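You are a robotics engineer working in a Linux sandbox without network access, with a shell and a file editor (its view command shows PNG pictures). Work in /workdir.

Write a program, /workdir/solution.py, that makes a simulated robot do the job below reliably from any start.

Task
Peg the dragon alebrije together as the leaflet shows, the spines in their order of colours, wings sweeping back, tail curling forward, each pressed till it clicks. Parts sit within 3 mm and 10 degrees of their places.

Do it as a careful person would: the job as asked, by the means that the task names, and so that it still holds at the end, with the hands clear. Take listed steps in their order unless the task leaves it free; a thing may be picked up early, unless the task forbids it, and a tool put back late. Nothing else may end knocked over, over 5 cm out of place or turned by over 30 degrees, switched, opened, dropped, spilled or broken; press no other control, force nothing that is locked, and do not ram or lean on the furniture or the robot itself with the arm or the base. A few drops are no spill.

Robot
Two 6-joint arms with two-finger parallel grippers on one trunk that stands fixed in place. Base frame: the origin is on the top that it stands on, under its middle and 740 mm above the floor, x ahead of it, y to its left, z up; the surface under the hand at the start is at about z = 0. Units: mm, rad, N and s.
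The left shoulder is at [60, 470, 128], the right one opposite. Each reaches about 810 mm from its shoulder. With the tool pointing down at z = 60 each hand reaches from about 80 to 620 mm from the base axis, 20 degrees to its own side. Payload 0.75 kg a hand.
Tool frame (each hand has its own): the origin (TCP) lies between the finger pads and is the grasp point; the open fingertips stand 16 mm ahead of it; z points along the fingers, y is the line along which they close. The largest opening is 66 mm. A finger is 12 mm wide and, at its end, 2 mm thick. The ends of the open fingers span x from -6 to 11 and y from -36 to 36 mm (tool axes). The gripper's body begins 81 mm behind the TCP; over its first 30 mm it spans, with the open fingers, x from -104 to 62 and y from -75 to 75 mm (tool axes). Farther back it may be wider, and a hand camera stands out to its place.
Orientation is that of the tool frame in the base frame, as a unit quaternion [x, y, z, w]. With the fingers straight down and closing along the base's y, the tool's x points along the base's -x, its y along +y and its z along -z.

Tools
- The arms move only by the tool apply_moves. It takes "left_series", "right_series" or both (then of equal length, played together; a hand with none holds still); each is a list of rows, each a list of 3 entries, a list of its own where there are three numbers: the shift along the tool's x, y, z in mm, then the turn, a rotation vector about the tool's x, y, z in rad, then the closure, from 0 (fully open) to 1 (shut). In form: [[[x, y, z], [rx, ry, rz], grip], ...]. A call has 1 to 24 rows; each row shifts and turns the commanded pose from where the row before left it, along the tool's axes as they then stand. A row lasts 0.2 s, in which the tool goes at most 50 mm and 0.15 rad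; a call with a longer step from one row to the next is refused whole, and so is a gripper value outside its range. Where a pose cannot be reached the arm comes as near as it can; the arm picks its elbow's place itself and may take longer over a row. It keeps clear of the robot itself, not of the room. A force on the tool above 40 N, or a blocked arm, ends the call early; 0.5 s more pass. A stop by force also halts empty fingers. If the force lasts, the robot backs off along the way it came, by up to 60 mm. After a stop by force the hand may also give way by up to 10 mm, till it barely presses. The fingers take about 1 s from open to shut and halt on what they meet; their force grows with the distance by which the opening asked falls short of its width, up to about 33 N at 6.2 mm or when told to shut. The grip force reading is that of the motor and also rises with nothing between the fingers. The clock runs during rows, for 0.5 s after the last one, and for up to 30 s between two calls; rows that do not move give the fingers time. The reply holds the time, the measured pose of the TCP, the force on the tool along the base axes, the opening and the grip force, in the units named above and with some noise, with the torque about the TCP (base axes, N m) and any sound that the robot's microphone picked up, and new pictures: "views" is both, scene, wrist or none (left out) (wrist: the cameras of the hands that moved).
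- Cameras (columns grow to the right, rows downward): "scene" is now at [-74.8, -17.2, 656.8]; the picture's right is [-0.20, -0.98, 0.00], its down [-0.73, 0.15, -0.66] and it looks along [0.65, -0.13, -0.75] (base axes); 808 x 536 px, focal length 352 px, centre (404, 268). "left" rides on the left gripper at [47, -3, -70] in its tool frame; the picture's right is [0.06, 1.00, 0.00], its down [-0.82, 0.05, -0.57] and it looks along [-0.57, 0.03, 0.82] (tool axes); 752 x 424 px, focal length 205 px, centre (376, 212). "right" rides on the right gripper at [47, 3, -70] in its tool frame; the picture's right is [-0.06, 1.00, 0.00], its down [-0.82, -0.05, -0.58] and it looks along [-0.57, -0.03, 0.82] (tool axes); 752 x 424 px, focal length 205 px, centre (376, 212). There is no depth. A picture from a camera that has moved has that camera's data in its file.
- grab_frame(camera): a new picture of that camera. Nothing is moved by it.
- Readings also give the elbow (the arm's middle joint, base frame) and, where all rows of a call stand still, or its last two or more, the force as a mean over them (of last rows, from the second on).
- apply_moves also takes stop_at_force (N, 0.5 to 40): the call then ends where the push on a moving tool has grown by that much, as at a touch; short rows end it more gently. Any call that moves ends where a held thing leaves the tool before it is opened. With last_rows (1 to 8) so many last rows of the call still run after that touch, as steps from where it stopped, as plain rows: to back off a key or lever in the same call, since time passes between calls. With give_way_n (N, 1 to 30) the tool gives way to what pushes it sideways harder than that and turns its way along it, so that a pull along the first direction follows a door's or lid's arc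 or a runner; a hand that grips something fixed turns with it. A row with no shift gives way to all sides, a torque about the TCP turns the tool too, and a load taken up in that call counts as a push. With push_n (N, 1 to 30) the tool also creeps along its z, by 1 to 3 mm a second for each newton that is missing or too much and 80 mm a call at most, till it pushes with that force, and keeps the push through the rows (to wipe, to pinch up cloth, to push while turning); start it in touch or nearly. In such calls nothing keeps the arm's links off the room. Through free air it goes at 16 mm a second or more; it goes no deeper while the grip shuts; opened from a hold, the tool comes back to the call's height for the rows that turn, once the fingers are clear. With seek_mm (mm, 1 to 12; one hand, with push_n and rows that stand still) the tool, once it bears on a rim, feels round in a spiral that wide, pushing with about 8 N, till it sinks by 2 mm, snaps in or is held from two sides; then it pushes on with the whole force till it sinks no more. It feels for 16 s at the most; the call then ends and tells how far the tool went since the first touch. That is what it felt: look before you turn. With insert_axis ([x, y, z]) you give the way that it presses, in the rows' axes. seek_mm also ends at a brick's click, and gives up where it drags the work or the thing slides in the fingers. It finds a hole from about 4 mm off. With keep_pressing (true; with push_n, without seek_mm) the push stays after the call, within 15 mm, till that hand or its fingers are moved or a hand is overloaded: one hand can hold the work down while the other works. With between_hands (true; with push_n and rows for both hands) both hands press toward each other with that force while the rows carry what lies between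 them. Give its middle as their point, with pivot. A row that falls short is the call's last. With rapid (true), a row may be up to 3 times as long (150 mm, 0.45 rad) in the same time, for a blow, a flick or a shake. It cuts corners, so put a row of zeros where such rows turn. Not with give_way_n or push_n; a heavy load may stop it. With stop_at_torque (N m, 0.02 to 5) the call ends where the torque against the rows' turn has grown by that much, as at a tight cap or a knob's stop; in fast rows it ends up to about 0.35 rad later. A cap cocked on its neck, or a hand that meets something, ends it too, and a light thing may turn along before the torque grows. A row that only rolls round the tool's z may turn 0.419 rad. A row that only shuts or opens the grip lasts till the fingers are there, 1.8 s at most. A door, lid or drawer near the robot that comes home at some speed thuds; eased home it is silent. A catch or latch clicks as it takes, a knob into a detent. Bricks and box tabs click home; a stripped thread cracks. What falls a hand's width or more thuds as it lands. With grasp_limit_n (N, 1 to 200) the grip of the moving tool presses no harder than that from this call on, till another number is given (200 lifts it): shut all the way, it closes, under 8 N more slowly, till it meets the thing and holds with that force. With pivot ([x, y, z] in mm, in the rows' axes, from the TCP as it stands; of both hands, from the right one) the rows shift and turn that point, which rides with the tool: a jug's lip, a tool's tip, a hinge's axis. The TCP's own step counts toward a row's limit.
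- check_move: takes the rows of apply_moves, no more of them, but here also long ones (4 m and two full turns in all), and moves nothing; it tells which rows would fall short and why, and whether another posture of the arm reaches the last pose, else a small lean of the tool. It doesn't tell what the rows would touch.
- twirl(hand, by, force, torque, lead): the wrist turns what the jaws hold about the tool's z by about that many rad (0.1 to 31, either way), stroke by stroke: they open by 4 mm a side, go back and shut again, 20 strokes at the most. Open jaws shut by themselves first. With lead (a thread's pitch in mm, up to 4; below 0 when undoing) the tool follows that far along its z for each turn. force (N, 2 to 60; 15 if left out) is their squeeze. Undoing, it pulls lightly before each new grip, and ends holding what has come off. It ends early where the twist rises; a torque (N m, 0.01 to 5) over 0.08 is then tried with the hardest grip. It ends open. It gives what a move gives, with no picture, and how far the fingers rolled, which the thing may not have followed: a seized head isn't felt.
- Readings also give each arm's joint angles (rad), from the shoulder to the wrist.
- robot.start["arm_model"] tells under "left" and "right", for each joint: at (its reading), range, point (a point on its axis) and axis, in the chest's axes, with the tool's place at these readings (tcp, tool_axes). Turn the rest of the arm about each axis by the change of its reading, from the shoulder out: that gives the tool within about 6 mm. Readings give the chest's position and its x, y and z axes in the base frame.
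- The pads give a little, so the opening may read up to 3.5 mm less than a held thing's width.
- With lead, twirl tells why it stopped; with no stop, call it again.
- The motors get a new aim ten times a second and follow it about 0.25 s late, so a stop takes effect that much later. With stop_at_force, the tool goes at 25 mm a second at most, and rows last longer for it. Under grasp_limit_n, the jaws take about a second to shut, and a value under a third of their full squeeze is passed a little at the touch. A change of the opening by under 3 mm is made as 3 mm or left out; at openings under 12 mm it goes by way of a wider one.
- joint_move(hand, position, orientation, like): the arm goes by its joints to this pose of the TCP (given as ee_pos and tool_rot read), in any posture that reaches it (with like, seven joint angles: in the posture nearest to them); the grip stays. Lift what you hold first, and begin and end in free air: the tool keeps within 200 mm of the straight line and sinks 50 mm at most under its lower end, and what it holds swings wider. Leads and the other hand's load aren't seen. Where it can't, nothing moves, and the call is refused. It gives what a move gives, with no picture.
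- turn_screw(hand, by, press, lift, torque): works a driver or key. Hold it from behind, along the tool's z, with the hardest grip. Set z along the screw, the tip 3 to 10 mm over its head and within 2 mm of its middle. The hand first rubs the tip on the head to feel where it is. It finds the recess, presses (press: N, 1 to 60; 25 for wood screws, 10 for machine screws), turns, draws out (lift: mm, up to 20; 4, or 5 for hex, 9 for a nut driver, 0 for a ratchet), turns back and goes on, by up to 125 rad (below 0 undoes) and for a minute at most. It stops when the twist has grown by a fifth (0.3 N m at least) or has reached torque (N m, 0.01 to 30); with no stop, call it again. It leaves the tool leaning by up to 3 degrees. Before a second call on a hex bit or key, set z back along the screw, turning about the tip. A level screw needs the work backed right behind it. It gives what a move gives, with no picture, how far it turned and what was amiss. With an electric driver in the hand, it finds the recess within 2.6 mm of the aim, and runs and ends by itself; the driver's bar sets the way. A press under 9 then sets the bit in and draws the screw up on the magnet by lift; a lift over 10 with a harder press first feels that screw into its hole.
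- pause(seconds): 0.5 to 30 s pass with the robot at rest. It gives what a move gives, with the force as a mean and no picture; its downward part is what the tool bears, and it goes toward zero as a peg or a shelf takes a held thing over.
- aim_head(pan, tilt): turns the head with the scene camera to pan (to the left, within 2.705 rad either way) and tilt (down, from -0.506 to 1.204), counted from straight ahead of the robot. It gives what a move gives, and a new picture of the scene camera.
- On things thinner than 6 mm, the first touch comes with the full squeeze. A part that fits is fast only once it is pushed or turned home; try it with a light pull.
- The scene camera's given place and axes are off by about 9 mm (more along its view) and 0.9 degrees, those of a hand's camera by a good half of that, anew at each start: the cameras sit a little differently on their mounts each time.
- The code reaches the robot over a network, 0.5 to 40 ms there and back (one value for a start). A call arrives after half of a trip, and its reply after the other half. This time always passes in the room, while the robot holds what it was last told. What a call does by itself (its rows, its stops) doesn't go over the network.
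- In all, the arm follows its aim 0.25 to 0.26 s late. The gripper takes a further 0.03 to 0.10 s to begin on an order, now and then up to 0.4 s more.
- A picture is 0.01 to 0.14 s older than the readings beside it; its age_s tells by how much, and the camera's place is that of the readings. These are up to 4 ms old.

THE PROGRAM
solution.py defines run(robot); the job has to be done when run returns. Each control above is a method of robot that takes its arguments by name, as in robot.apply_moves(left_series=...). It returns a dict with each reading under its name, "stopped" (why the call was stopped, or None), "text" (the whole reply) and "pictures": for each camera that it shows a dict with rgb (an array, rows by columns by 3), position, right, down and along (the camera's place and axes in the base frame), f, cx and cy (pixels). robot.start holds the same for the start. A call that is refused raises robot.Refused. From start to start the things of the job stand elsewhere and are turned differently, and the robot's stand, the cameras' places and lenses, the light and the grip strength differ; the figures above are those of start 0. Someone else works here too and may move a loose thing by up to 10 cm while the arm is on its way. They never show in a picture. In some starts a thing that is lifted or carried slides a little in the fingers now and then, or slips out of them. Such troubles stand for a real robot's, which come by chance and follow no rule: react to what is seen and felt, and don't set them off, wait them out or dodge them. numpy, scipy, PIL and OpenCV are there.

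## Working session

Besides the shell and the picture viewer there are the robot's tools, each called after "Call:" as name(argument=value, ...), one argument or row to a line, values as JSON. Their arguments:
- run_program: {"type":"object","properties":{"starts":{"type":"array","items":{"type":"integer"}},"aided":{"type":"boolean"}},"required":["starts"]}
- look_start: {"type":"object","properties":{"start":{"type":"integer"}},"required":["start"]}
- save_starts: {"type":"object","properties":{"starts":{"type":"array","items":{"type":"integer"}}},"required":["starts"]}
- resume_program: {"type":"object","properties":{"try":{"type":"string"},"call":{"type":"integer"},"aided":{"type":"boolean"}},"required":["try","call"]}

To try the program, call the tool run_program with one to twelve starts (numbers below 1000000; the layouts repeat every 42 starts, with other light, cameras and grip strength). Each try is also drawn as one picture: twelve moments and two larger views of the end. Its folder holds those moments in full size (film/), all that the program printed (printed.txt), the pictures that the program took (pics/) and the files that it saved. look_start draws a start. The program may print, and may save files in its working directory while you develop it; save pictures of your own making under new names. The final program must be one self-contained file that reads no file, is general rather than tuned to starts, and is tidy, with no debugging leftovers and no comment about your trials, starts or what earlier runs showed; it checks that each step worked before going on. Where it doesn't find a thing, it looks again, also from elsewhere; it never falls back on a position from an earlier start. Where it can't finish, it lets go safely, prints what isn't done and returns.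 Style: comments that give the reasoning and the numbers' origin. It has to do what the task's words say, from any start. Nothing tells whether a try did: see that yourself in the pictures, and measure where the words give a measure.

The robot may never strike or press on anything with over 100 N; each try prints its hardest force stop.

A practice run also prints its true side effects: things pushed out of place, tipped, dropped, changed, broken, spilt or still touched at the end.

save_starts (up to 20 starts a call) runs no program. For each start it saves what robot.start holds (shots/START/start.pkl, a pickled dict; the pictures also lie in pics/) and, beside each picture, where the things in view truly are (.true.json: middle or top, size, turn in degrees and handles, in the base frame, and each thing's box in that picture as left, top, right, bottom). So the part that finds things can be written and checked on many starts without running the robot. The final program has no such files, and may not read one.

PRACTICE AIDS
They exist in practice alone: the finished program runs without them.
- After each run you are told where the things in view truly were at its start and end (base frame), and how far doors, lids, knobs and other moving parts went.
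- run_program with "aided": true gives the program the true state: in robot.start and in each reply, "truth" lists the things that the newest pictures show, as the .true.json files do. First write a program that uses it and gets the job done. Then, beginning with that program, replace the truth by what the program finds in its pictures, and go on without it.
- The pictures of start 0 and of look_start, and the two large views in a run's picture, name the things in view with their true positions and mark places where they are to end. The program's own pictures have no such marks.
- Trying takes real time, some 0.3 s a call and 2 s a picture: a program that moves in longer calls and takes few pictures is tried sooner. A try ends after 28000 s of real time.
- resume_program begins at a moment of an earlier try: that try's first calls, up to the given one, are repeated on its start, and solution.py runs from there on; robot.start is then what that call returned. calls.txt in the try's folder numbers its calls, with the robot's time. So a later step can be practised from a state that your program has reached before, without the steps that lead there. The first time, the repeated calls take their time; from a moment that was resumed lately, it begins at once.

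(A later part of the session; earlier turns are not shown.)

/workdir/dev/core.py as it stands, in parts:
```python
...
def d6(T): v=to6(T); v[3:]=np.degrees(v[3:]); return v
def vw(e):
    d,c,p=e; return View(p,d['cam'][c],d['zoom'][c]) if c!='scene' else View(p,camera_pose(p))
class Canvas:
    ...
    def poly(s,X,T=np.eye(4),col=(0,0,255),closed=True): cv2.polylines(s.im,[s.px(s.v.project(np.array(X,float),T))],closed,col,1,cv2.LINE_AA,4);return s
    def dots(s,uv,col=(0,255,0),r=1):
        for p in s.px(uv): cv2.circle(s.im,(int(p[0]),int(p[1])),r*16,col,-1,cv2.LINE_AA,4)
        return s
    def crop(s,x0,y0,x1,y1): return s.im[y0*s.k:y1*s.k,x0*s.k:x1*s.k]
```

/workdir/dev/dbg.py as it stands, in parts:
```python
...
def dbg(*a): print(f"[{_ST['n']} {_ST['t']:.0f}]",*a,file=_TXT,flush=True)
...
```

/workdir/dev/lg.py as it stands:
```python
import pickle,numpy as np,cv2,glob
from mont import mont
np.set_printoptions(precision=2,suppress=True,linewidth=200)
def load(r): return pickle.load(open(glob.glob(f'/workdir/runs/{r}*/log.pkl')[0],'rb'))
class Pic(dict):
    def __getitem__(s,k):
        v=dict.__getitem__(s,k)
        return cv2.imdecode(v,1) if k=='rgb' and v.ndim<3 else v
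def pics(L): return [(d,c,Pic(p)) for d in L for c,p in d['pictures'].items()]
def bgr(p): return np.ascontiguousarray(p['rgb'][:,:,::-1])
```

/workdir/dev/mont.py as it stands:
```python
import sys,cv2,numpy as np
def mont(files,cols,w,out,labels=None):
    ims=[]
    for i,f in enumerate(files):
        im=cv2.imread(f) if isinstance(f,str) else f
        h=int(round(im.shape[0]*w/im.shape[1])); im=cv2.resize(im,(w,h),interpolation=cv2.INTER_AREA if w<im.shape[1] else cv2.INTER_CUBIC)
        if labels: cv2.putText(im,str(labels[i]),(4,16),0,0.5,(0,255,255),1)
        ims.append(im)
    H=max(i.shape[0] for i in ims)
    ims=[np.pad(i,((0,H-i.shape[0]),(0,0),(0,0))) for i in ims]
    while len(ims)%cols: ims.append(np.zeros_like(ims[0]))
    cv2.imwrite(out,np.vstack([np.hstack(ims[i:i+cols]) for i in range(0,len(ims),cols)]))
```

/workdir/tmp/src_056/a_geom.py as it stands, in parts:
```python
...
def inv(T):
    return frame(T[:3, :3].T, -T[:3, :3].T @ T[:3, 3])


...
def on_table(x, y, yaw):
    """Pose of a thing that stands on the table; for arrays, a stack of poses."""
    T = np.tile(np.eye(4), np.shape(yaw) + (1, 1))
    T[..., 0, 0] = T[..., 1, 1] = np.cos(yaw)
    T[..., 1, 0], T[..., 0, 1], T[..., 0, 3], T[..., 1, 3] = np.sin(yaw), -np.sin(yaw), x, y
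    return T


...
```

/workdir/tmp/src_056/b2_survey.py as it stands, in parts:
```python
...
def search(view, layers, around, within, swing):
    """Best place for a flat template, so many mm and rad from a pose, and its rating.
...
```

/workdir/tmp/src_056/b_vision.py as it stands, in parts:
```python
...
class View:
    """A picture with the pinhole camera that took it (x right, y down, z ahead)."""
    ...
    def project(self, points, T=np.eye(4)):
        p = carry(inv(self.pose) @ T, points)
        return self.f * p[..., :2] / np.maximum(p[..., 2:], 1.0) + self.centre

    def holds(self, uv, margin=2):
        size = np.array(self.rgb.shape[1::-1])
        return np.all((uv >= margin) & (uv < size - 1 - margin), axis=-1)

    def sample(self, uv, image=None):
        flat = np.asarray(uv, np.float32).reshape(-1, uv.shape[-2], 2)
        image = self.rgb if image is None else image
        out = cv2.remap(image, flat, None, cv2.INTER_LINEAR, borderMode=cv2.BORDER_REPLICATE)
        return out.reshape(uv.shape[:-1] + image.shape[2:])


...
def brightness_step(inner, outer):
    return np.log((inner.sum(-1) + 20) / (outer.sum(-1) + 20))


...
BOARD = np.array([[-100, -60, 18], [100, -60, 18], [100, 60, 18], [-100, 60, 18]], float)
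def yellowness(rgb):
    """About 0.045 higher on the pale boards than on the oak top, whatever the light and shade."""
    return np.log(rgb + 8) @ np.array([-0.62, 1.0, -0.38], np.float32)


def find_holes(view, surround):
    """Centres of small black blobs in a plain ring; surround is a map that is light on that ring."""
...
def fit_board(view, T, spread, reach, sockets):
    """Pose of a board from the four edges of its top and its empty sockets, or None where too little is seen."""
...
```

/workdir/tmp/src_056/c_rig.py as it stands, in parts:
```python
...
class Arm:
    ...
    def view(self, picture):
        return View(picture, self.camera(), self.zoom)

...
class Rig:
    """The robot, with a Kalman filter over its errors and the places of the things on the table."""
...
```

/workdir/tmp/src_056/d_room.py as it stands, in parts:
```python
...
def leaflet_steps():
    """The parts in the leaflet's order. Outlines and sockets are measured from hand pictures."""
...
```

View /workdir/tmp/m.png

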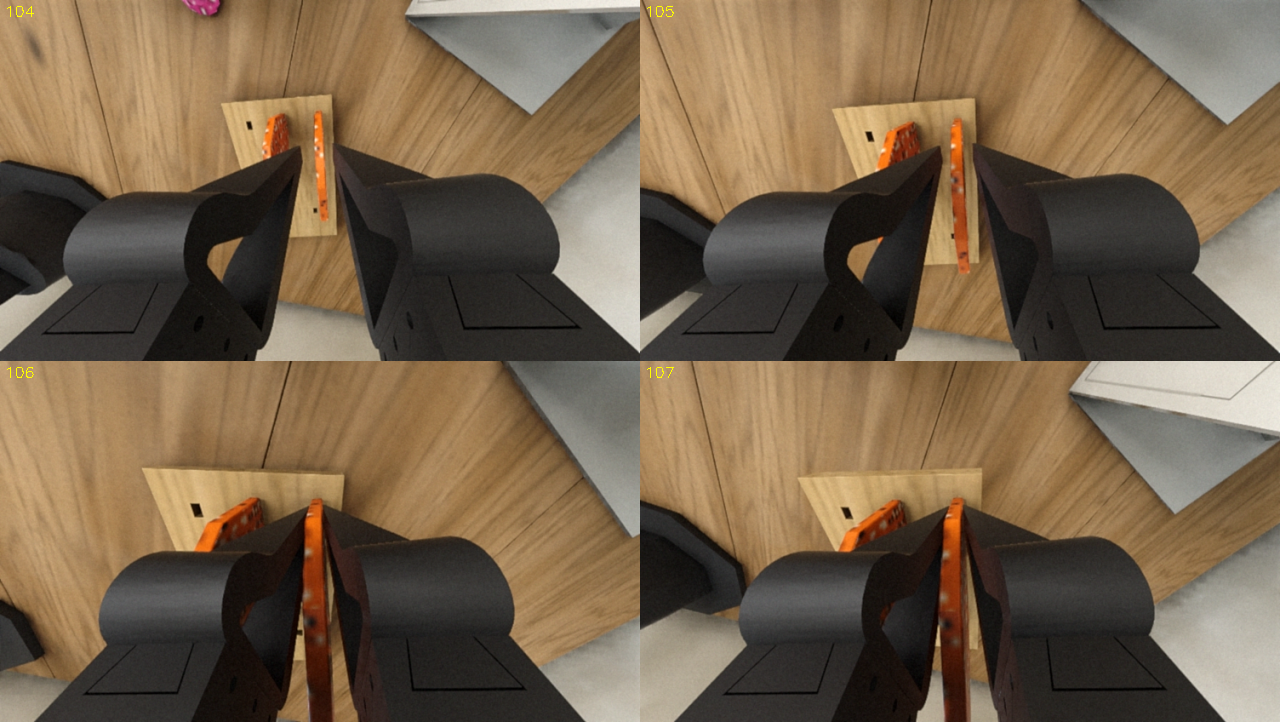

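```bash
cd /workdir && cat src/b_vision.py src/b2_survey.py
```

```text
# ---------------------------------------------------------------------------
# Pictures
# ---------------------------------------------------------------------------


class View:
    """A picture with the pinhole camera that took it (x right, y down, z ahead)."""

    def __init__(self, picture, pose, zoom=1.0):
        self.rgb = np.asarray(picture["rgb"], np.float32)[..., :3]
        self.pose = pose
        self.f = picture["f"] * zoom
        self.centre = np.array([picture["cx"], picture["cy"]]) - 0.5  # to pixel indices

    def project(self, points, T=np.eye(4)):
        p = carry(inv(self.pose) @ T, points)
        return self.f * p[..., :2] / np.maximum(p[..., 2:], 1.0) + self.centre

    def holds(self, uv, margin=2):
        size = np.array(self.rgb.shape[1::-1])
        return np.all((uv >= margin) & (uv < size - 1 - margin), axis=-1)

    def sample(self, uv, image=None):
        flat = np.asarray(uv, np.float32).reshape(-1, uv.shape[-2], 2)
        image = self.rgb if image is None else image
        out = cv2.remap(image, flat, None, cv2.INTER_LINEAR, borderMode=cv2.BORDER_REPLICATE)
        return out.reshape(uv.shape[:-1] + image.shape[2:])


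def camera_pose(picture):
    axes = np.array([picture["right"], picture["down"], picture["along"]], float).T
    return frame(Rotation.from_matrix(axes).as_matrix(), picture["position"])


def fit_pose(view, T, spread, points, uv, normals=None, noise=0.3, start=None):
    """Pose that brings model points onto their pixels, or onto the edges through them.

    T with its spread (6 standard deviations, in its own axes) is what is expected. Returns the
    pose, each point's miss in px, and the picture's evidence: a 7 x 8 matrix E such that
    |E @ (change of pose, relative change of focal length, 1)| is the misfit in standard deviations.
    """
    def miss(pose, zoom=0.0):
        d = (view.project(points, pose) - view.centre) * (1 + zoom) + view.centre - uv
        return d if normals is None else np.sum(d * normals, axis=1, keepdims=True)

    pose = T if start is None else start
    prior = np.diag(1 / np.asarray(spread, float) ** 2)
    noise *= max(1.0, len(points) / 40) ** 0.5  # close neighbours share their errors
    for scale in (4, 2.5, 1.5, 1, 0.7, 0.7, None):  # a Cauchy weight (px) that narrows as the fit closes in
        r, J = jacobian(lambda v: miss(pose @ from6(v), v[6]).ravel(), np.zeros(7))
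        size = np.linalg.norm(r.reshape(len(points), -1), axis=1)
        weight = np.repeat(1 / (noise * np.hypot(1, size / (scale or 0.7))), len(r) // len(points))
        r, J = weight * r, weight[:, None] * J
        if scale is None:
            return pose, size, np.linalg.qr(np.vstack([np.c_[J, r], np.zeros((8, 8))]), mode="r")[:7]
        J = J[:, :6]
        pose = pose @ from6(-np.linalg.solve(J.T @ J + prior, J.T @ r + prior @ to6(inv(T) @ pose)))


def trace_edge(view, T, a, b, inside, reach, strength):
    """Follow the straight model edge a-b in the picture, at most reach px from its expected place.

    strength(inner colours, outer colours) rates a step from 0 to 1. The line with the best sum
    wins, so wood grain and parts standing in front of the edge do not mislead. Returns the
    model points, their pixels, the edge's normals and the mean rating along the line.
    """
    points = np.linspace(a, b, 60)
    uv = view.project(points, T)
    keep = view.holds(uv, 4) & (carry(inv(view.pose) @ T, points)[:, 2] > 15)
    length = np.linalg.norm(uv[keep][-1] - uv[keep][0]) if keep.sum() > 5 else 0
    if length < 6:
        return np.zeros((0, 3)), np.zeros((0, 2)), np.zeros((0, 2)), 0.0
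    stride = max(1, int(2 * keep.sum() / length))
    points, uv = points[keep][::stride], uv[keep][::stride]
    along = (uv[-1] - uv[0]) / np.linalg.norm(uv[-1] - uv[0])
    normal = np.array([-along[1], along[0]])
    normal *= np.sign(normal @ (uv[0] - view.project(np.array(inside, float), T)))
    steps = np.arange(-2 * int(reach) - 8, 2 * int(reach) + 9)  # half pixels
    colours = view.sample(uv[:, None] + 0.5 * steps[:, None] * normal)
    smooth = ndimage.uniform_filter1d(colours, 3, axis=1)
    rating = strength(smooth[:, :-8], smooth[:, 8:])[:, 4:-4]
    rating = rating * (0.8 + 0.2 * np.tanh(np.abs(smooth[:, 7:-9] - smooth[:, 9:-7]).sum(2) / 60))
    share = (uv - uv[0]) @ along / ((uv[-1] - uv[0]) @ along)
    ends = np.arange(rating.shape[1])
    pairs = np.array([(i, j) for i in ends for j in ends if abs(i - j) <= 4 + 0.25 * length])
    lines = np.rint(pairs[:, :1] * (1 - share) + pairs[:, 1:] * share).astype(int)
    rows = np.arange(len(uv))
    line = lines[np.argmax(rating[rows, lines].sum(1))]
    # The step lies where the colour is half way from the inner to the outer one.
    window = colours[rows[:, None], line[:, None] + 8 + np.arange(-5, 6)]
    inner, outer = window[:, :2].mean(1), window[:, -2:].mean(1)
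    span = outer - inner
    mix = np.einsum("nkc,nc->nk", window - inner[:, None], span) / (np.sum(span ** 2, 1)[:, None] + 1e-6)
    offset = 0.5 * (steps[line + 8] + np.sum(0.5 - np.clip(mix[:, 1:-1], 0, 1), axis=1))
    good = rating[rows, line] > 0.35
    return (points[good], (uv + offset[:, None] * normal)[good], np.tile(normal, (good.sum(), 1)),
            rating[rows, line].mean())


def brightness_step(inner, outer):
    return np.log((inner.sum(-1) + 20) / (outer.sum(-1) + 20))


# Outline of a finger in the tool frame, y counted outward from its gripping face: the tip's
# two inner corners, the end of the far edge, the tip's outer corner, the end of the outer edge.
# Triangulated from hand pictures; it agrees with the stated 12 mm width and 2 mm tip.
FINGER = np.array([[7.1, 0, 15.8], [-2.6, 0, 16], [-11.8, 0, -40], [7.1, 1.7, 15.8], [14, 7.9, -10]])
FINGER_EDGES = ((3, 4, 0.06, 0.9), (0, 1, 0.2, 0.8), (1, 2, 0.05, 0.85))


def finger_edges(opening):
    for side in (-1, 1):
        corners = (FINGER + [0, opening / 2 - 0.5, 0]) * [1, side, 1]
        for i, j, first, last in FINGER_EDGES:
            a, d = corners[i], corners[j] - corners[i]
            yield a + first * d, a + last * d, corners.mean(0)


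def darker_inside(inner, outer):
    return np.clip(-brightness_step(inner, outer) / 0.6, 0, 1) * (inner.max(-1) < 110)


def find_fingers(shots):
    """Pose of the fingers in the tool frame that the camera data name, from (view, opening) pairs.

    The camera's stated place is off by up to about a centimetre, far more than a slot forgives.
    """
    axis = np.arange(-21, 21.1, 1.5)
    tries = np.stack(np.meshgrid(axis, axis, axis), -1).reshape(-1, 3)
    rating = 0
    for view, opening in shots:  # several backgrounds, since a dark one hides the fingers
        soft = cv2.GaussianBlur(view.rgb, (0, 0), 1.5)
        for a, b, inside in finger_edges(opening):
            p, q, c = view.project(np.array([a, b, inside]))
            normal = np.array([p[1] - q[1], q[0] - p[0]]) / np.linalg.norm(q - p)
            normal *= 4 * np.sign(normal @ (p - c))
            uv = view.project(np.linspace(a, b, 5) + tries[:, None])
            rating += darker_inside(view.sample(uv - normal, soft), view.sample(uv + normal, soft)).mean(1)
    T = shift(*tries[np.argmax(rating)])
    for reach in (8, 3):
        found = [trace_edge(v, T, a, b, c, reach, darker_inside) for v, w in shots for a, b, c in finger_edges(w)]
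        found = [f if f[3] > 0.55 else (f[0][:0], f[1][:0], f[2][:0], 0) for f in found]
        clear = np.array([f[3] > 0 for f in found]).reshape(len(shots), -1)
        if not clear.any(0).all():  # each of the six edges has to show in some picture
            return None
        points, uv, normals = (np.concatenate([f[k] for f in found]) for k in range(3))
        T, miss, _ = fit_pose(view, np.eye(4), [6, 6, 6, 0.004, 0.004, 0.004], points, uv, normals, 0.4, T)
    return T if np.mean(miss < 1) > 0.7 else None


# ---------------------------------------------------------------------------
# The drying boards
# ---------------------------------------------------------------------------

BOARD = np.array([[-100, -60, 18], [100, -60, 18], [100, 60, 18], [-100, 60, 18]], float)


def yellowness(rgb):
    """About 0.045 higher on the pale boards than on the oak top, whatever the light and shade."""
    return np.log(rgb + 8) @ np.array([-0.62, 1.0, -0.38], np.float32)


def find_holes(view, surround):
    """Centres of small black blobs in a plain ring; surround is a map that is light on that ring."""
    grey, colourful = view.rgb.mean(2), np.ptp(view.rgb, axis=2)
    light = cv2.dilate(cv2.GaussianBlur(surround, (0, 0), 0.8), np.ones((15, 15), np.uint8))
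    dark = (grey < 0.5 * light) & (colourful < 0.3 * light) & (light > 70)
    _, labels, boxes, _ = cv2.connectedComponentsWithStats(dark.astype(np.uint8), connectivity=4)
    square, centres = np.ones((3, 3), np.uint8), []
    for label, (x, y, w, h, area) in enumerate(boxes):
        if label == 0 or not 8 <= area <= 1500 or not view.holds(np.array([[x, y], [x + w, y + h]]), 4).all():
            continue
        box = np.s_[y - 4:y + h + 4, x - 4:x + w + 4]
        blob = (labels[box] == label).astype(np.uint8)
        grown = cv2.dilate(blob, square)
        ring = cv2.dilate(grown, square) > grown
        level = np.median(light[box][blob > 0])
        if np.mean(surround[box][ring] > 0.68 * level) < 0.8 or np.percentile(grey[box][blob > 0], 25) > 0.35 * level:
            continue
        rim, black = np.median(grey[box][ring]), np.percentile(grey[box][blob > 0], 40)
        weight = np.maximum(np.clip((rim - grey[box]) / (rim - black), 0, 1) * grown, cv2.erode(blob, square))
        centres.append(np.array(ndimage.center_of_mass(weight))[::-1] + [x - 4, y - 4])
    return np.array(centres).reshape(-1, 2)


def fit_board(view, T, spread, reach, sockets):
    """Pose of a board from the four edges of its top and its empty sockets, or None where too little is seen."""
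    holes = find_holes(view, view.rgb.mean(2))
    inner = np.stack(np.meshgrid(np.linspace(-85, 85, 12), np.linspace(-48, 48, 8), [18]), -1).reshape(-1, 3)
    pose = T
    for reach in (reach, max(3, reach / 3), 3):
        uv = view.project(inner, pose)
        if view.holds(uv).sum() < 10:
            return None
        wood = np.median(yellowness(view.sample(uv[view.holds(uv)])))
        eye = carry(inv(pose), view.pose[:3, 3])
        found = []
        for a, b in zip(BOARD, np.roll(BOARD, -1, axis=0)):
            side_shows = (eye - a)[:2] @ (a + b)[:2] > 4 * np.linalg.norm((a + b)[:2])

            def strength(inner, outer):
                lighter = np.clip(brightness_step(inner, outer) / 0.2, -0.5, 1)
                paler = np.clip((yellowness(inner) - yellowness(outer)) / 0.035, -0.5, 1)
                # Where the side shows, its lower edge makes a second step, but from a darker tone.
                tone = inner.sum(2) / (inner.sum(2).max(1, keepdims=True) + 1)
                rating = lighter * tone if side_shows else 0.6 * paler + 0.4 * lighter
                limit = np.where(inner[..., 0] > 240, 0.09, 0.035)  # overexposure shifts the colour
                plain = (np.abs(yellowness(inner) - wood) < limit) & (np.abs(yellowness(outer) - wood) < 0.11)
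                return rating * plain * (brightness_step(inner, outer) < 1.3)

            found.append(trace_edge(view, pose, a, b, (0, 0, 18), reach, strength))
        found = [f for f in found if f[3] > 0.15 and len(f[0]) > 6]
        for socket in sockets:  # each counts as much as a short edge, in both directions
            distance = np.linalg.norm(holes - view.project(np.array([*socket, 18.0]), pose), axis=1)
            if np.any(distance < reach):
                found.append((np.tile([*socket, 18.0], (16, 1)), np.tile(holes[distance.argmin()], (16, 1)),
                              np.tile(np.eye(2), (8, 1))))
        if len(found) < 2:
            return None
        points, uv, normals = (np.concatenate([f[k] for f in found]) for k in range(3))
        pose, miss, evidence = fit_pose(view, T, spread, points, uv, normals, 0.4, pose)
    close = points[miss < 1]
    long_edges, ends = np.sum(np.abs(close[:, 1]) > 59.9), np.sum(np.abs(close[:, 0]) > 99.9)
    on_sockets = len(close) - long_edges - ends
    enough = long_edges + on_sockets / 2 > 15 and ends + on_sockets > 8 and long_edges + ends > 15
    return (pose, evidence) if enough and len(close) > 0.7 * len(points) else None


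def stands_out(view, T):
    """How much paler the wood is just inside a board's outline at pose T than just outside it."""
    points = lattice(range(-112, 113, 2), range(-72, 73, 2))
    beyond = np.maximum(np.abs(points[:, 0]) - 100, np.abs(points[:, 1]) - 60)
    uv = view.project(np.c_[points, np.full(len(points), 18)], T)
    colours = view.sample(uv)
    red, green, blue = colours.T
    wood = view.holds(uv) & (red > np.maximum(green, 60)) & (green > 1.1 * blue) & (blue > 0.35 * red)
    inside, outside = (yellowness(colours[wood & band]) for band in ((beyond < -3) & (beyond > -12), beyond > 3))
    return np.median(inside) - np.median(outside) if min(len(inside), len(outside)) > 30 else 0.0


# ---------------------------------------------------------------------------
# The dragon's body: origin on the table under its middle, x toward the tail.
# All figures are triangulated from hand pictures and scaled to its 321 x 124 mm.
# ---------------------------------------------------------------------------

SLOTS = np.array([[-38 + 24.5 * k, 0, z] for k, z in enumerate([84.6, 87.2, 87.8, 87.7, 86.8, 85.0, 82.4])]
                 + [[-122, -13.5, 118.9], [-122, 13.5, 118.9], [-86, -20, 122.4], [-86, 20, 122.4],
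                    [140, 0, 77.7], [-13.5, -29, 83.7], [-13.5, 29, 83.7]])
# Cross sections: x, half width, height of the ridge. The neck lies between -69 and -58.
SECTIONS = np.array([
    [-160, 12, 104.3], [-143, 21, 111.7], [-122, 29, 119.6], [-90, 33, 124.2], [-76, 32, 122.8],
    [-69, 28, 120.9], [-58, 24, 81.8], [-38, 34, 85.0], [-12, 41, 87.5], [25, 43.5, 88.0],
    [60, 41, 86.9], [90, 36, 84.6], [120, 29, 81.0], [145, 20, 76.9], [158, 13, 72.7]])


def upper_side(x, y):
    """Points of the dragon's upper side, and whether they lie on its well-measured middle part."""
    width, ridge = (np.interp(x, SECTIONS[:, 0], SECTIONS[:, k]) for k in (1, 2))
    u = np.minimum(np.abs(y) / width, 1)
    z = ridge - width * (np.where(x < -63, 0.05, 0.11) * u ** 2 + 0.3 * u ** 6)
    return np.stack([x, y, z], -1), (u < 0.86) & (np.abs(x) < 157) & ((x < -70) | (x > -56))


def fit_slots(view, T, spread):
    """Pose of the bare dragon from the pattern of its slots, or None."""
    seen = find_holes(view, view.rgb.min(2))  # the slots have cream rings
    if len(seen) < 8:
        return None

    def pair(uv, limit):
        distance = np.linalg.norm(uv[:, None] - seen, axis=2)
        near = distance.min(1) < limit
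        return near, seen[distance.argmin(1)[near]]

    tries = [T @ on_table(x, y, a) for x in range(-32, 33, 4) for y in range(-32, 33, 4)
             for a in np.radians(range(-12, 13, 3))]
    uv = np.array([view.project(SLOTS, t) for t in tries])
    rating = np.exp(-(np.linalg.norm(uv[:, :, None] - seen, axis=3).min(2) / 7) ** 2).sum(1)
    best = None
    for index in np.argsort(-rating)[:8]:
        pose = tries[index]
        for limit in (11, 7, 4):
            near, pixels = pair(view.project(SLOTS, pose), limit)
            if near.sum() < 6:
                break
            pose, miss, evidence = fit_pose(view, T, spread, SLOTS[near], pixels, None, 0.15, pose)
        else:
            count = np.sum(miss < 1)
            if count >= 9 and (best is None or count > best[0]):
                best = count, pose, evidence
    return best and best[1:]


class Paint:
    """The dragon's painted pattern as seen from above, learnt while its slots are still empty.

    Later pictures show few free slots; the pattern still gives the whole pose.
    """
    CELL = 0.7  # mm, about what a pixel of a hand camera covers at work

    def __init__(self):
        self.points, self.valid = upper_side(*self.grid(0))
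        self.colour = np.zeros(self.points.shape, np.float32)
        self.weight = np.zeros(self.valid.shape, np.float32)

    def grid(self, border):
        return np.meshgrid(self.CELL * np.arange(-230 - border, 231 + border),
                           self.CELL * np.arange(-60 - border, 61 + border))

    def learn(self, view, T):
        uv = view.project(self.points, T)
        ray = carry(inv(T), view.pose[:3, 3]) - self.points
        steep = np.clip(ray[..., 2] / np.linalg.norm(ray, axis=2), 0, 1)
        black = cv2.morphologyEx((view.rgb.max(2) < 85).astype(np.uint8), cv2.MORPH_OPEN, np.ones((5, 5)))
        _, labels, boxes, _ = cv2.connectedComponentsWithStats(black)
        fingers = cv2.dilate(black * (boxes[labels, 4] > 2000).astype(np.uint8), np.ones((9, 9)))
        weight = view.holds(uv) * (view.sample(uv, fingers) == 0) * steep ** 10 * (steep > 0.6)
        self.colour += view.sample(uv) * weight[..., None]
        self.weight += weight

    def match(self, view, T, reach):
        """Patches of the pattern, and the pixels where they show within reach mm of pose T."""
        half, border = 10, int(reach / self.CELL) + 1
        pattern = self.colour / (self.weight[..., None] + 1e-9)
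        x, y = self.grid(border)
        # The step down at the neck would tear the picture apart, so head and back are unrolled separately.
        unrolled = []
        for low, high in ((-157, -70), (-56, 157)):
            surface = upper_side(np.clip(x, low, high), y)[0]
            surface[..., 0] = x
            uv = view.project(surface, T)
            unrolled.append((uv, view.sample(uv), view.holds(uv, 14)))
        usable = ndimage.uniform_filter((self.valid & (self.weight > 1e-3)).astype(float), 2 * half + 1) > 0.9
        points, pixels = [], []
        for i in range(half, usable.shape[0] - half, 9):
            for j in range(half, usable.shape[1] - half, 9):
                uv, image, shown = unrolled[int(self.points[i, j, 0] > -63)]
                patch = pattern[i - half:i + half + 1, j - half:j + half + 1]
                if not usable[i, j] or not shown[i + border, j + border] or patch.std((0, 1)).max() < 25:
                    continue
                size = half + 2 * border + 1
                score = cv2.matchTemplate(image[i - half:i + size, j - half:j + size], patch, cv2.TM_CCOEFF_NORMED)
                r, c = np.unravel_index(np.argmax(score), score.shape)
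                if score[r, c] < 0.8 or not (0 < r < 2 * border and 0 < c < 2 * border):
                    continue
                peak = [k + 0.5 * (s[0] - s[2]) / (s[0] - 2 * s[1] + s[2] - 1e-9)
                        for k, s in ((i + r, score[r - 1:r + 2, c]), (j + c, score[r, c - 1:c + 2]))]
                points.append(self.points[i, j])
                pixels.append([ndimage.map_coordinates(uv[..., k], np.array(peak)[:, None], order=1)[0] for k in (0, 1)])
        return np.array(points).reshape(-1, 3), np.array(pixels).reshape(-1, 2)

    def fit(self, view, T, spread, reach):
        pose = T
        for reach in (reach, 4, 2):
            points, pixels = self.match(view, pose, reach)
            if len(points) < 10:
                return None
            if reach > 4:  # start from the shift that most patches agree on
                moved = pixels - view.project(points, pose)
                agree = np.linalg.norm(moved[:, None] - moved, axis=2) < 0.5 * reach
                chosen = agree[np.argmax(agree.sum(1))]
                points, pixels = points[chosen], pixels[chosen]
            pose, miss, evidence = fit_pose(view, T, spread, points, pixels, None, 0.4, pose)
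        # The rings along the back all look alike, so only patches off that row vouch for the place.
        telling = (np.abs(points[:, 1]) > 11) | (np.abs(points[:, 0] - 36) > 88)
        return (pose, evidence) if np.mean(miss < 1.2) > 0.6 and np.sum(miss[telling] < 1.2) > 10 else None


# ---------------------------------------------------------------------------
# Finding things anywhere on the table, to about 2 cm
# ---------------------------------------------------------------------------

OAK = np.array([150.0, 117.0, 78.0])  # the top's colour in plain light
HUES = {"red": 356, "orange": 21, "yellow": 45, "green": 118, "blue": 226, "purple": 280, "pink": 333}


def lattice(xs, ys):
    return np.stack(np.meshgrid(xs, ys), -1).reshape(-1, 2).astype(float)


def ramp(value, low, high):
    return np.clip((value - low) / (high - low), 0, 1)


class Cues:
    """Maps of a picture, each from 0 to 1, with the colour cast taken out by way of the table top."""

    def __init__(self, view):
        uv = view.project(np.pad(lattice(range(100, 520, 6), range(-520, 520, 6)), ((0, 0), (0, 1))))
        top = view.sample(uv[view.holds(uv)])
        like_oak = (top[:, 0] > 1.1 * top[:, 1]) & (top[:, 1] > 1.15 * top[:, 2]) & (top[:, 2] > 0.35 * top[:, 0])
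        rgb = view.rgb * np.float32(OAK / (np.median(top[like_oak], 0) if like_oak.sum() > 50 else OAK))
        self.hue, self.saturation, value = cv2.split(cv2.cvtColor(rgb / 255, cv2.COLOR_RGB2HSV))
        lit = ramp(value, 0.22, 0.32)  # the arms are darker than that
        # Wood has a hue of 33 degrees and a saturation under 0.62.
        needed = np.where(self.hue_off(36) < 26, 0.68, 0.33)
        self.paint = lit * ramp(self.saturation - needed, -0.06, 0.06)
        self.teal = self.paint * ramp(self.hue_off(184), 30, 18)
        self.paper = ramp(value, 0.45, 0.55) * ramp(self.saturation, 0.25, 0.17)
        self.wood = lit * (1 - self.paint) * ramp(self.saturation, 0.25, 0.33)
        pale = ramp(cv2.GaussianBlur(yellowness(rgb), (0, 0), 0.8) - yellowness(OAK), 0.008, 0.035)
        self.board = self.wood * pale + 0.5 * (1 - self.wood)  # what is not wood may hide either

    def hue_off(self, hue):
        return np.abs((self.hue - hue + 180) % 360 - 180)


def search(view, layers, around, within, swing):
    """Best place for a flat template, so many mm and rad from a pose, and its rating.

    Each layer is (cue map, height, points, weight): the mean of the cue at these points counts so much.
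    """
    cell, radius = 4.0, 66  # in mm, and in cells: the leaflet's template is the widest
    steps = cell * np.arange(-int(within / cell) - radius, int(within / cell) + radius + 1)
    x, y = np.meshgrid(around[0, 3] + steps, around[1, 3] + steps)
    maps = []
    for cue, height, _, _ in layers:
        uv = view.project(np.stack([x, y, np.full_like(x, height)], -1))
        maps.append(view.sample(uv, cv2.GaussianBlur(np.float32(cue), (0, 0), 0.8)) * view.holds(uv))
    best = -np.inf, None
    for yaw in yaw_of(around) + np.arange(-swing, swing, 0.06):
        rating = 0
        for image, (_, _, points, weight) in zip(maps, layers):
            kernel = np.zeros((2 * radius + 1, 2 * radius + 1), np.float32)
            columns, rows = (np.rint(points @ turn(z=yaw)[:2, :2].T / cell).astype(int) + radius).T
            np.add.at(kernel, (rows, columns), weight / len(points))
            rating = rating + cv2.matchTemplate(image, kernel, cv2.TM_CCORR)
        i, j = np.unravel_index(np.argmax(rating), rating.shape)
        if rating[i, j] > best[0]:
            best = rating[i, j], on_table(x[0, j + radius], y[i + radius, 0], wrap(yaw))
    return best


def dragon_template(cues):
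    points = lattice(range(-184, 185, 4), range(-72, 73, 4))
    x, y = points.T
    beyond = np.hypot(np.maximum(np.abs(y) - np.interp(x, *SECTIONS[:, :2].T), 0), np.maximum(np.abs(x) - 158, 0))
    head, inside, outside = x < -63, beyond == 0, (beyond > 10) & (beyond < 26)
    # Teal is the ground between the painted dots; the slots have cream rings.
    skin = cv2.morphologyEx(np.float32(cues.teal), cv2.MORPH_CLOSE, np.ones((7, 7), np.uint8))
    cream = ramp(cues.saturation, 0.4, 0.25) * skin
    return [(skin, 100, points[head & inside], 0.35), (skin, 65, points[~head & inside], 0.65),
            (skin, 100, points[head & outside], -0.25), (skin, 65, points[~head & outside], -0.35),
            (cream, 120, SLOTS[7:11, :2], 0.15), (cream, 86, SLOTS[:7, :2], 0.15)]


def board_template(cues, standing):
    """The pale top and the paint of the parts that still stand on it, given as points of the board's frame."""
    points = lattice(range(-124, 125, 4), range(-84, 85, 4))
    beyond = np.maximum(np.abs(points[:, 0]) - 100, np.abs(points[:, 1]) - 60)
    layers = [(cues.board, 12, points[beyond < -2], 1.0), (cues.board, 12, points[beyond > 6], -1.0)]
    for height in np.unique(standing[:, 2]):
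        level = standing[standing[:, 2] == height, :2]
        layers.append((cues.paint * (1 - cues.teal), height, level, 0.4 * len(level) / len(standing)))
    return layers


def leaflet_template(cues):
    """The sheet's foot, 420 mm long; the frame lies on its middle, with y away from the robot."""
    beside = np.r_[lattice(range(-250, -221, 4), range(0, 40, 4)), lattice(range(222, 251, 4), range(0, 40, 4))]
    return [(cues.wood, 20, lattice(range(-204, 205, 4), range(-4, 30, 4)), -0.6),
            (cues.paper, 20, lattice(range(-204, 205, 4), range(-4, 30, 4)), 0.6),
            (cues.paper, 0, lattice(range(-204, 205, 4), range(-30, -4, 4)), -0.6), (cues.paper, 0, beside, -0.4)]
```

```bash
cd /workdir/dev && cat core.py | head -20; ls ../runs | sed 's/_start.*//' | uniq -c | tail -14; cat > inn.py <<'E'
import re,glob,sys,numpy as np
for g in sys.argv[1:]:
  for f in sorted(glob.glob(f'/workdir/runs/{g}/dbg.txt')):
    on=False;prev='';name=''
    for l in open(f):
        if '=====' in l: on=True;name=l.split('=====')[1].split()[0]
        m=re.search(r'\] (\w+) (.*) innov \[(.*?)\] (\w+)',l)
        if on and m:
            v=np.array(m.group(3).split(),float)
            if (np.hypot(*v[:2])>4 or abs(v[5])>2 or m.group(4)=='False') and 'slid' not in prev and 'DRAWN' not in prev: print(f.split('/')[-2][:13],name,l.split(']')[0],m.group(2),v.round(1).tolist(),m.group(4))
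        if 'PIC' not in l and 'travel' not in l and 'REPLY' not in l: prev=l
E
python3 inn.py '04[7]_*' '05[26]_*' | head -c 5000
```

```text
import glob
for _f in sorted(glob.glob('/workdir/src/[a-z]*_*.py'),key=lambda f:f.replace('_','0')): exec(compile(open(_f).read(),_f,'exec'))
import pickle,time
from mont import mont
from lg import load,pics,bgr
def readpose(d,h): return frame(Rotation.from_quat(d[h+'_tool_rot']).as_matrix(),d[h+'_ee_pos'])
def d6(T): v=to6(T); v[3:]=np.degrees(v[3:]); return v
def vw(e):
    d,c,p=e; return View(p,d['cam'][c],d['zoom'][c]) if c!='scene' else View(p,camera_pose(p))
class Canvas:
    def __init__(s,v,k=2): s.k=k;s.v=v;s.im=cv2.resize(np.ascontiguousarray(v.rgb[...,::-1]).astype(np.uint8),None,fx=k,fy=k,interpolation=cv2.INTER_CUBIC)
    def px(s,uv): return np.rint(((np.array(uv)+.5)*s.k-.5)*16).astype(np.int32)
    def poly(s,X,T=np.eye(4),col=(0,0,255),closed=True): cv2.polylines(s.im,[s.px(s.v.project(np.array(X,float),T))],closed,col,1,cv2.LINE_AA,4);return s
    def dots(s,uv,col=(0,255,0),r=1):
        for p in s.px(uv): cv2.circle(s.im,(int(p[0]),int(p[1])),r*16,col,-1,cv2.LINE_AA,4)
        return s
    def crop(s,x0,y0,x1,y1): return s.im[y0*s.k:y1*s.k,x0*s.k:x1*s.k]
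      1 043
      1 044
      1 045
      5 046
     12 047
      1 048
      1 049
      1 050
      1 051
     12 052
      1 053
      1 054
      1 055
     12 056
047_start0 orange [90 181 dragon [1.1, 4.4, 0.1, 0.0, 0.1, -0.6] True
047_start1 tail [496 713 dragon [-1.4, -3.8, 0.3, 0.0, 0.2, 1.2] True
047_start36 wing [565 839 dragon [-4.2, 3.8, 0.2, -0.1, -0.1, -3.3] True
047_start5 wing [590 833 dragon [0.2, -8.2, 0.3, 0.0, -0.1, -0.1] True
047_start6 horn [273 438 dragon [-4.8, -0.8, 0.0, -0.1, -0.0, -0.4] True
052_start1017 wing [517 746 dragon [3.3, -2.8, 0.2, -0.1, 0.0, 0.5] True
052_start1018 orange [90 186 dragon [3.9, 2.4, 0.0, 0.0, 0.1, -0.1] True
052_start1018 ear [398 611 dragon [-2.8, 3.4, -0.1, 0.0, 0.1, -1.5] True
052_start1018 tail [423 642 dragon [-5.1, 2.2, -0.1, 0.0, 0.1, -0.8] True
052_start1020 wing [513 789 dragon [0.5, -9.2, -0.1, 0.0, 0.0, 0.4] True
052_start1023 horn [269 428 dragon [-5.0, 0.5, -0.3, 0.0, -0.0, 0.1] True
056_start1029 wing [520 780 right board [-3.8, 7.8, -1.3, 0.3, 0.2, 6.1] True
056_start1029 wing [535 805 right board [4.8, 3.2, 0.3, -0.0, -0.0, 0.9] True
056_start1032 horn [307 528 dragon [-5.3, 0.5, 0.1, -0.0, 0.0, -0.4] True
056_start1033 yellow [110 196 dragon [4.3, -2.4, -0.4, 0.0, 0.0, -0.1] True
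056_start1034 yellow [227 329 dragon [1.4, 4.2, 0.3, 0.0, -0.1, -0.4] True
056_start1037 horn [281 435 dragon [-5.4, 1.4, -0.0, -0.0, 0.2, 0.1] True
056_start1037 wing [536 775 dragon [0.4, -7.4, 0.2, -0.0, -0.0, 0.4] True
```

```bash
cd /workdir/dev && cat lg.py | head -20; cat > bf1.py <<'E'
from core import *
L=pickle.load(open('/workdir/runs/056_start1029/log.pkl','rb'))
P=[(d,c,p) for d in L for c,p in d['pictures'].items()]
d,c,p=P[105];p=dict(p);p['rgb']=cv2.imdecode(p['rgb'],1)
v=View(p,d['cam'][c],d['zoom'][c]);T=on_table(*d['state'][36:39])
socks=[(25,-35),(75,-35),(-25,-35),(-75,-35),(50,30)]
import builtins
_fp=fit_pose;rec=[]
def fit_pose(view,T_,spread,points,uv,normals=None,noise=.3,start=None):
    r=_fp(view,T_,spread,points,uv,normals,noise,start);rec.append((points,uv,r));print(len(points),d6(inv(T)@r[0]).round(1),np.mean(r[1]<1));return r
f=fit_board(v,T,np.array([8,8,.8,.005,.005,.05]),14,socks)
ims=[]
for pts,uv,r in (rec[0],rec[-1]):
    cv=Canvas(v,3).poly(BOARD,T,(255,0,0)).poly(BOARD,r[0],(0,0,255)).dots(uv,r=2).dots(v.project(np.c_[socks,[18]*5],T),(255,0,255),3).dots(find_holes(v,v.rgb.mean(2)),(0,255,255),2)
    ims.append(cv.crop(210,95,440,330))
cv2.imwrite('../tmp/m.png',np.hstack(ims))
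E
python3 bf1.py
```

```text
import pickle,numpy as np,cv2,glob
from mont import mont
np.set_printoptions(precision=2,suppress=True,linewidth=200)
def load(r): return pickle.load(open(glob.glob(f'/workdir/runs/{r}*/log.pkl')[0],'rb'))
class Pic(dict):
    def __getitem__(s,k):
        v=dict.__getitem__(s,k)
        return cv2.imdecode(v,1) if k=='rgb' and v.ndim<3 else v
def pics(L): return [(d,c,Pic(p)) for d in L for c,p in d['pictures'].items()]
def bgr(p): return np.ascontiguousarray(p['rgb'][:,:,::-1])Traceback (most recent call last):
  File "/workdir/dev/bf1.py", line 13, in <module>
    for pts,uv,r in (rec[0],rec[-1]):
                     ~~~^^^
IndexError: list index out of range
```

View /workdir/tmp/m.png

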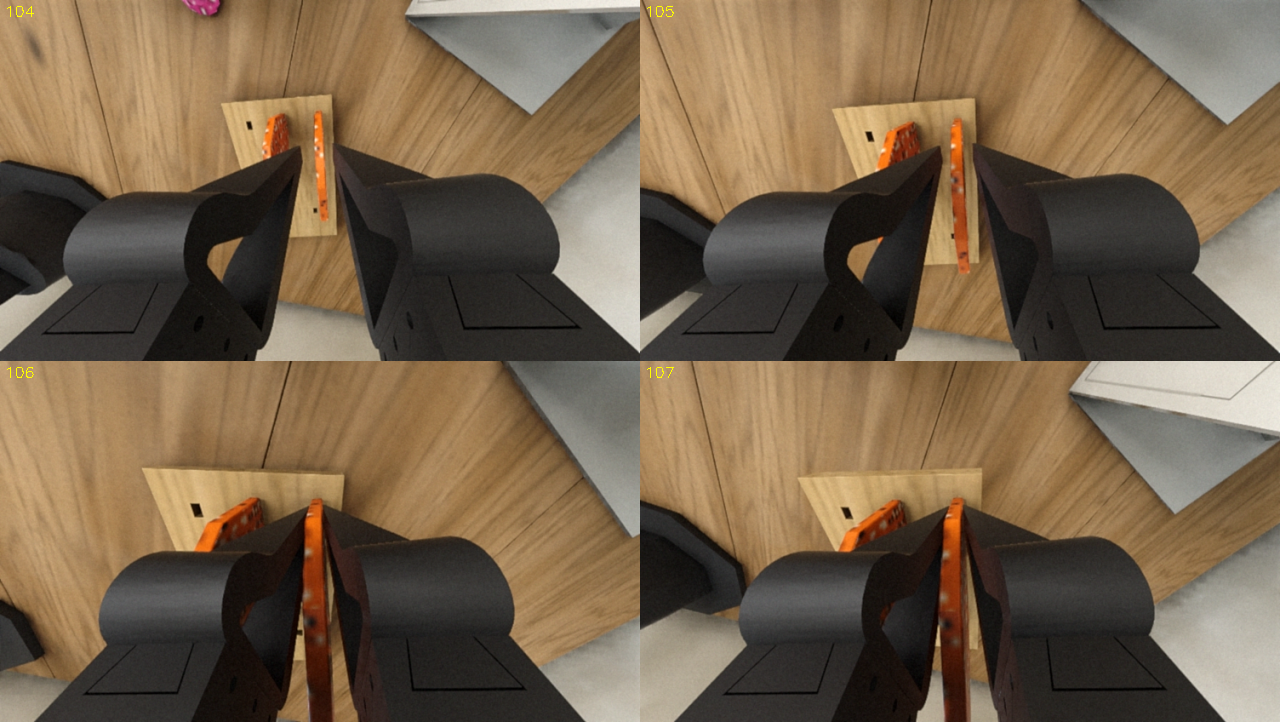

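```bash
cd /workdir/dev && sed -i 's/^f=fit_board/import core;core.fit_pose=fit_pose\nf=fit_board/' bf1.py && python3 bf1.py
```

```text
29 [-3.3  6.1 -4.3  0.3 -0.7  6.9] 0.8620689655172413
49 [-2.7  5.7  0.3 -0.1  0.5  3.8] 0.7959183673469388
46 [-3.4  7.2  1.1 -0.2 -0.3  5.2] 0.8043478260869565
```

View /workdir/tmp/m.png

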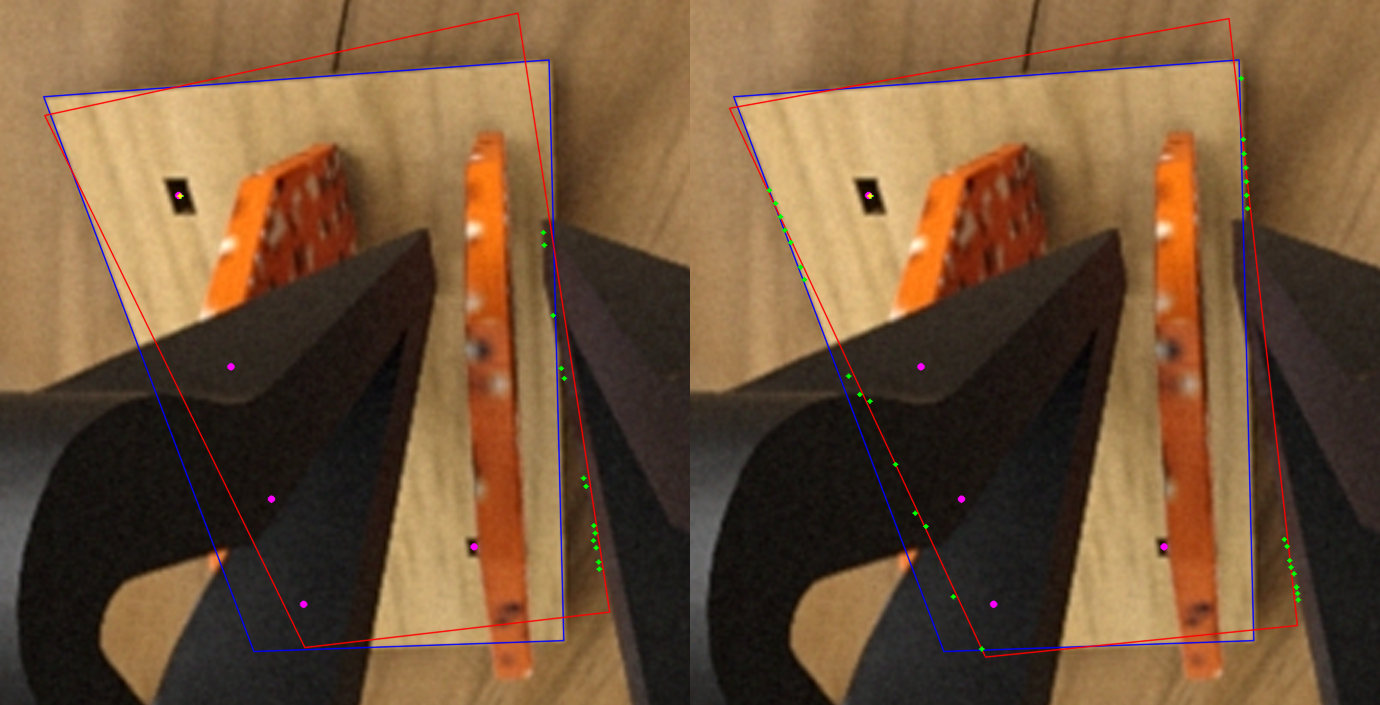

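```bash
cd /workdir && cp src/b_vision.py tmp/b_vision_old.py && python3 - <<'E'
s=open('src/b_vision.py').read()
s=s.replace('''def find_holes(view, surround):''','''def wooden(rgb):
    """Whether colours are those of wood, as against the black fingers, the paint and the wall."""
    red, green, blue = np.moveaxis(rgb, -1, 0)
    return (red > np.maximum(green, 60)) & (green > 1.1 * blue) & (blue > 0.35 * red)


def find_holes(view, surround):''')
s=s.replace('''        uv = view.project(inner, pose)
        if view.holds(uv).sum() < 10:
            return None
        wood = np.median(yellowness(view.sample(uv[view.holds(uv)])))
''','''        uv = view.project(inner, pose)
        top = view.sample(uv)
        top = top[view.holds(uv) & wooden(top)]  # fingers and parts may hide most of it
        if len(top) < 8:
            return None
        wood, level = np.median(yellowness(top)), np.median(top.sum(1))
''')
s=s.replace('''                return rating * plain * (brightness_step(inner, outer) < 1.3)
''','''                return rating * plain * (brightness_step(inner, outer) < 1.3) * (inner.sum(2) > 0.4 * level)
''')
s=s.replace('''    red, green, blue = colours.T
    wood = view.holds(uv) & (red > np.maximum(green, 60)) & (green > 1.1 * blue) & (blue > 0.35 * red)
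''','''    wood = view.holds(uv) & wooden(colours)
''')
open('src/b_vision.py','w').write(s)
E
cd dev && cat > bf2.py <<'E'
from core import *
import core,re,sys
old={**core.__dict__};exec(open('/workdir/tmp/b_vision_old.py').read(),old)
parts=leaflet_steps();res=[]
for g in sys.argv[2:]:
  for f in sorted(glob.glob(f'/workdir/runs/{g}')):
    L=pickle.load(open(f+'/log.pkl','rb'));P=pics(L);k=0;pic=None;taken=0;lastname=None;done=set()
    for l in open(f+'/dbg.txt'):
        if '=====' in l and l.split()[-1]=='board':
            name=' '.join(l.split('=====')[1].split()[:-1])
            if 'TROUBLE' not in prevl and lastname is not None: k=min(k+1,13)
            lastname=name;taken=0
        if 'held' in l: taken=1
        if ' PIC ' in l: pic=int(l.split()[3])
        m=re.search(r'(left|right) board innov|NOT SEEN (left|right) board',l)
        if m and pic%int(sys.argv[1])==0 or m and (m.group(2) or '1029' in f):
            side=m.group(1) or m.group(2);e=P[pic];v=vw(e);T=on_table(*e[0]['state'][Rig.THINGS[side+' board']])
            if lastname is None: continue
            socks=[p.socket for p in parts[:k+taken] if p.board==side+' board']
            sp=np.array([8,8,.8,.005,.005,.05]);out=[]
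            for fn in(old['fit_board'],fit_board):
                r=fn(v,T,sp,14,socks);out.append(np.full(6,np.nan) if r is None else d6(inv(T)@r[0]))
            res.append((f.split('/')[-1],pic,*out))
        if 'PIC' not in l and 'travel' not in l: prevl=l
a,b=np.array([r[2] for r in res]),np.array([r[3] for r in res])
for x in(a,b): print(len(x),'unseen',np.isnan(x[:,0]).sum(),'rms',np.sqrt(np.nanmean(x**2,0)),'big',np.sum((np.hypot(x[:,0],x[:,1])>3)|(abs(x[:,5])>1.5)))
for r in res:
    if np.hypot(*r[3][:2])>3 or abs(r[3][5])>1.5 or np.isnan(r[3][0]) and not np.isnan(r[2][0]): print(r[0],r[1],r[2][[0,1,5]],r[3][[0,1,5]])
E
time python3 bf2.py 2 '056_*' | head -c 3500
```

```text
283 unseen 27 rms [0.59 0.69 0.25 0.08 0.09 0.41] big 2
283 unseen 0 rms [0.56 0.52 0.21 0.07 0.07 0.24] big 1
056_start1029 109 [4.72 3.14 0.88] [4.7  3.11 0.84]
real	0m49.148s
user	0m47.798s
sys	0m0.647s
```

```bash
cd /workdir/dev; (python3 bf2.py 2 '052_*' | head -c 1500) & (python3 bf2.py 2 '047_*' | head -c 1500); wait; grep -h "rough dragon" ../runs/0[45]*/dbg.txt | awk '{n=substr($1,2)+0; if (n>80) print}' | cut -c1-80 | sort -u -k5,7 | head -30; grep -c "survey dragon" ../runs/0[45]*/dbg.txt | grep -v ":0"
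```

```text
247 unseen 35 rms [0.45 0.51 0.2  0.08 0.07 0.22] big 1
247 unseen 3 rms [0.52 0.52 0.2  0.07 0.06 0.25] big 2
052_start1028 100 [nan nan nan] [ 1.4  -2.08 -1.91]
052_start1028 106 [ 1.92 -2.29 -1.98] [ 1.92 -2.37 -2.03]
250 unseen 28 rms [0.43 0.64 0.39 0.09 0.12 0.34] big 1
250 unseen 0 rms [0.4  0.53 0.35 0.07 0.1  0.2 ] big 0
[532 798] rough dragon 0.52 [169.82 -93.49] 95.43556622983975
[523 765] rough dragon 0.53 [168.13 -92.27] 95.371798187465
[550 865] rough dragon 0.53 [169.34 -93.99] 95.45189935861474
[575 910] rough dragon 0.53 [169.49 -94.02] 95.44374360067027
[541 832] rough dragon 0.53 [169.5 -93.7] 95.41414166242077
[478 732] rough dragon 0.54 [248.94  25.22] 16.220056124617926
[329 493] rough dragon 0.54 [287.61  51.55] 24.90761547924945
[477 713] rough dragon 0.55 [208.11   1.35] 143.81827315547588
[409 627] rough dragon 0.55 [249.79  27.89] 15.261385100586082
[511 754] rough dragon 0.56 [194.58 -52.61] -177.9386816446795
[334 510] rough dragon 0.56 [277.15  38.1 ] 11.01853744582132
[454 649] rough dragon 0.62 [209.92 -20.59] 133.3946042276702
[542 804] rough dragon 0.62 [210.22 -20.7 ] 133.25199372266937
[500 728] rough dragon 0.62 [210.33 -20.68] 133.30907402939923
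[252 374] rough dragon 0.62 [268.57  19.58] 156.66826683127277
[582 873] rough dragon 0.63 [206.59 -21.18] 133.20142931509682
[417 591] rough dragon 0.64 [197.23 -16.24] 136.25214337597305
[92 184] rough dragon 0.66 [292.91  47.39] -131.60858206198566
[267 408] rough dragon 0.68 [259.7   62.64] 157.4906701719286
[202 359] rough dragon 0.73 [229.3   47.49] 146.15701408781035
[102 218] rough dragon 0.74 [232.85  43.85] 146.54338045260639
[90 182] rough dragon 0.74 [232.88  43.81] 146.53193129428468
[100 203] rough dragon 0.74 [232.88  43.84] 146.53033852816924
[121 246] rough dragon 0.74 [232.91  43.83] 146.52917622244388
[93 198] rough dragon 0.75 [232.79  43.84] 146.55128906378724
[85 178] rough dragon 0.75 [232.8   43.82] 146.55366146663775
[110 224] rough dragon 0.75 [232.88  43.85] 146.53185931378715
[111 239] rough dragon 0.75 [232.88  43.86] 146.540369517566
../runs/040_start14/dbg.txt:5
../runs/041_start19/dbg.txt:1
../runs/041_start24/dbg.txt:5
../runs/041_start26/dbg.txt:1
../runs/042_start35/dbg.txt:3
../runs/042_start38/dbg.txt:1
../runs/042_start40/dbg.txt:5
../runs/043_start40/dbg.txt:6
../runs/052_start1019/dbg.txt:1
../runs/056_start1029/dbg.txt:7
../runs/056_start1033/dbg.txt:1
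```

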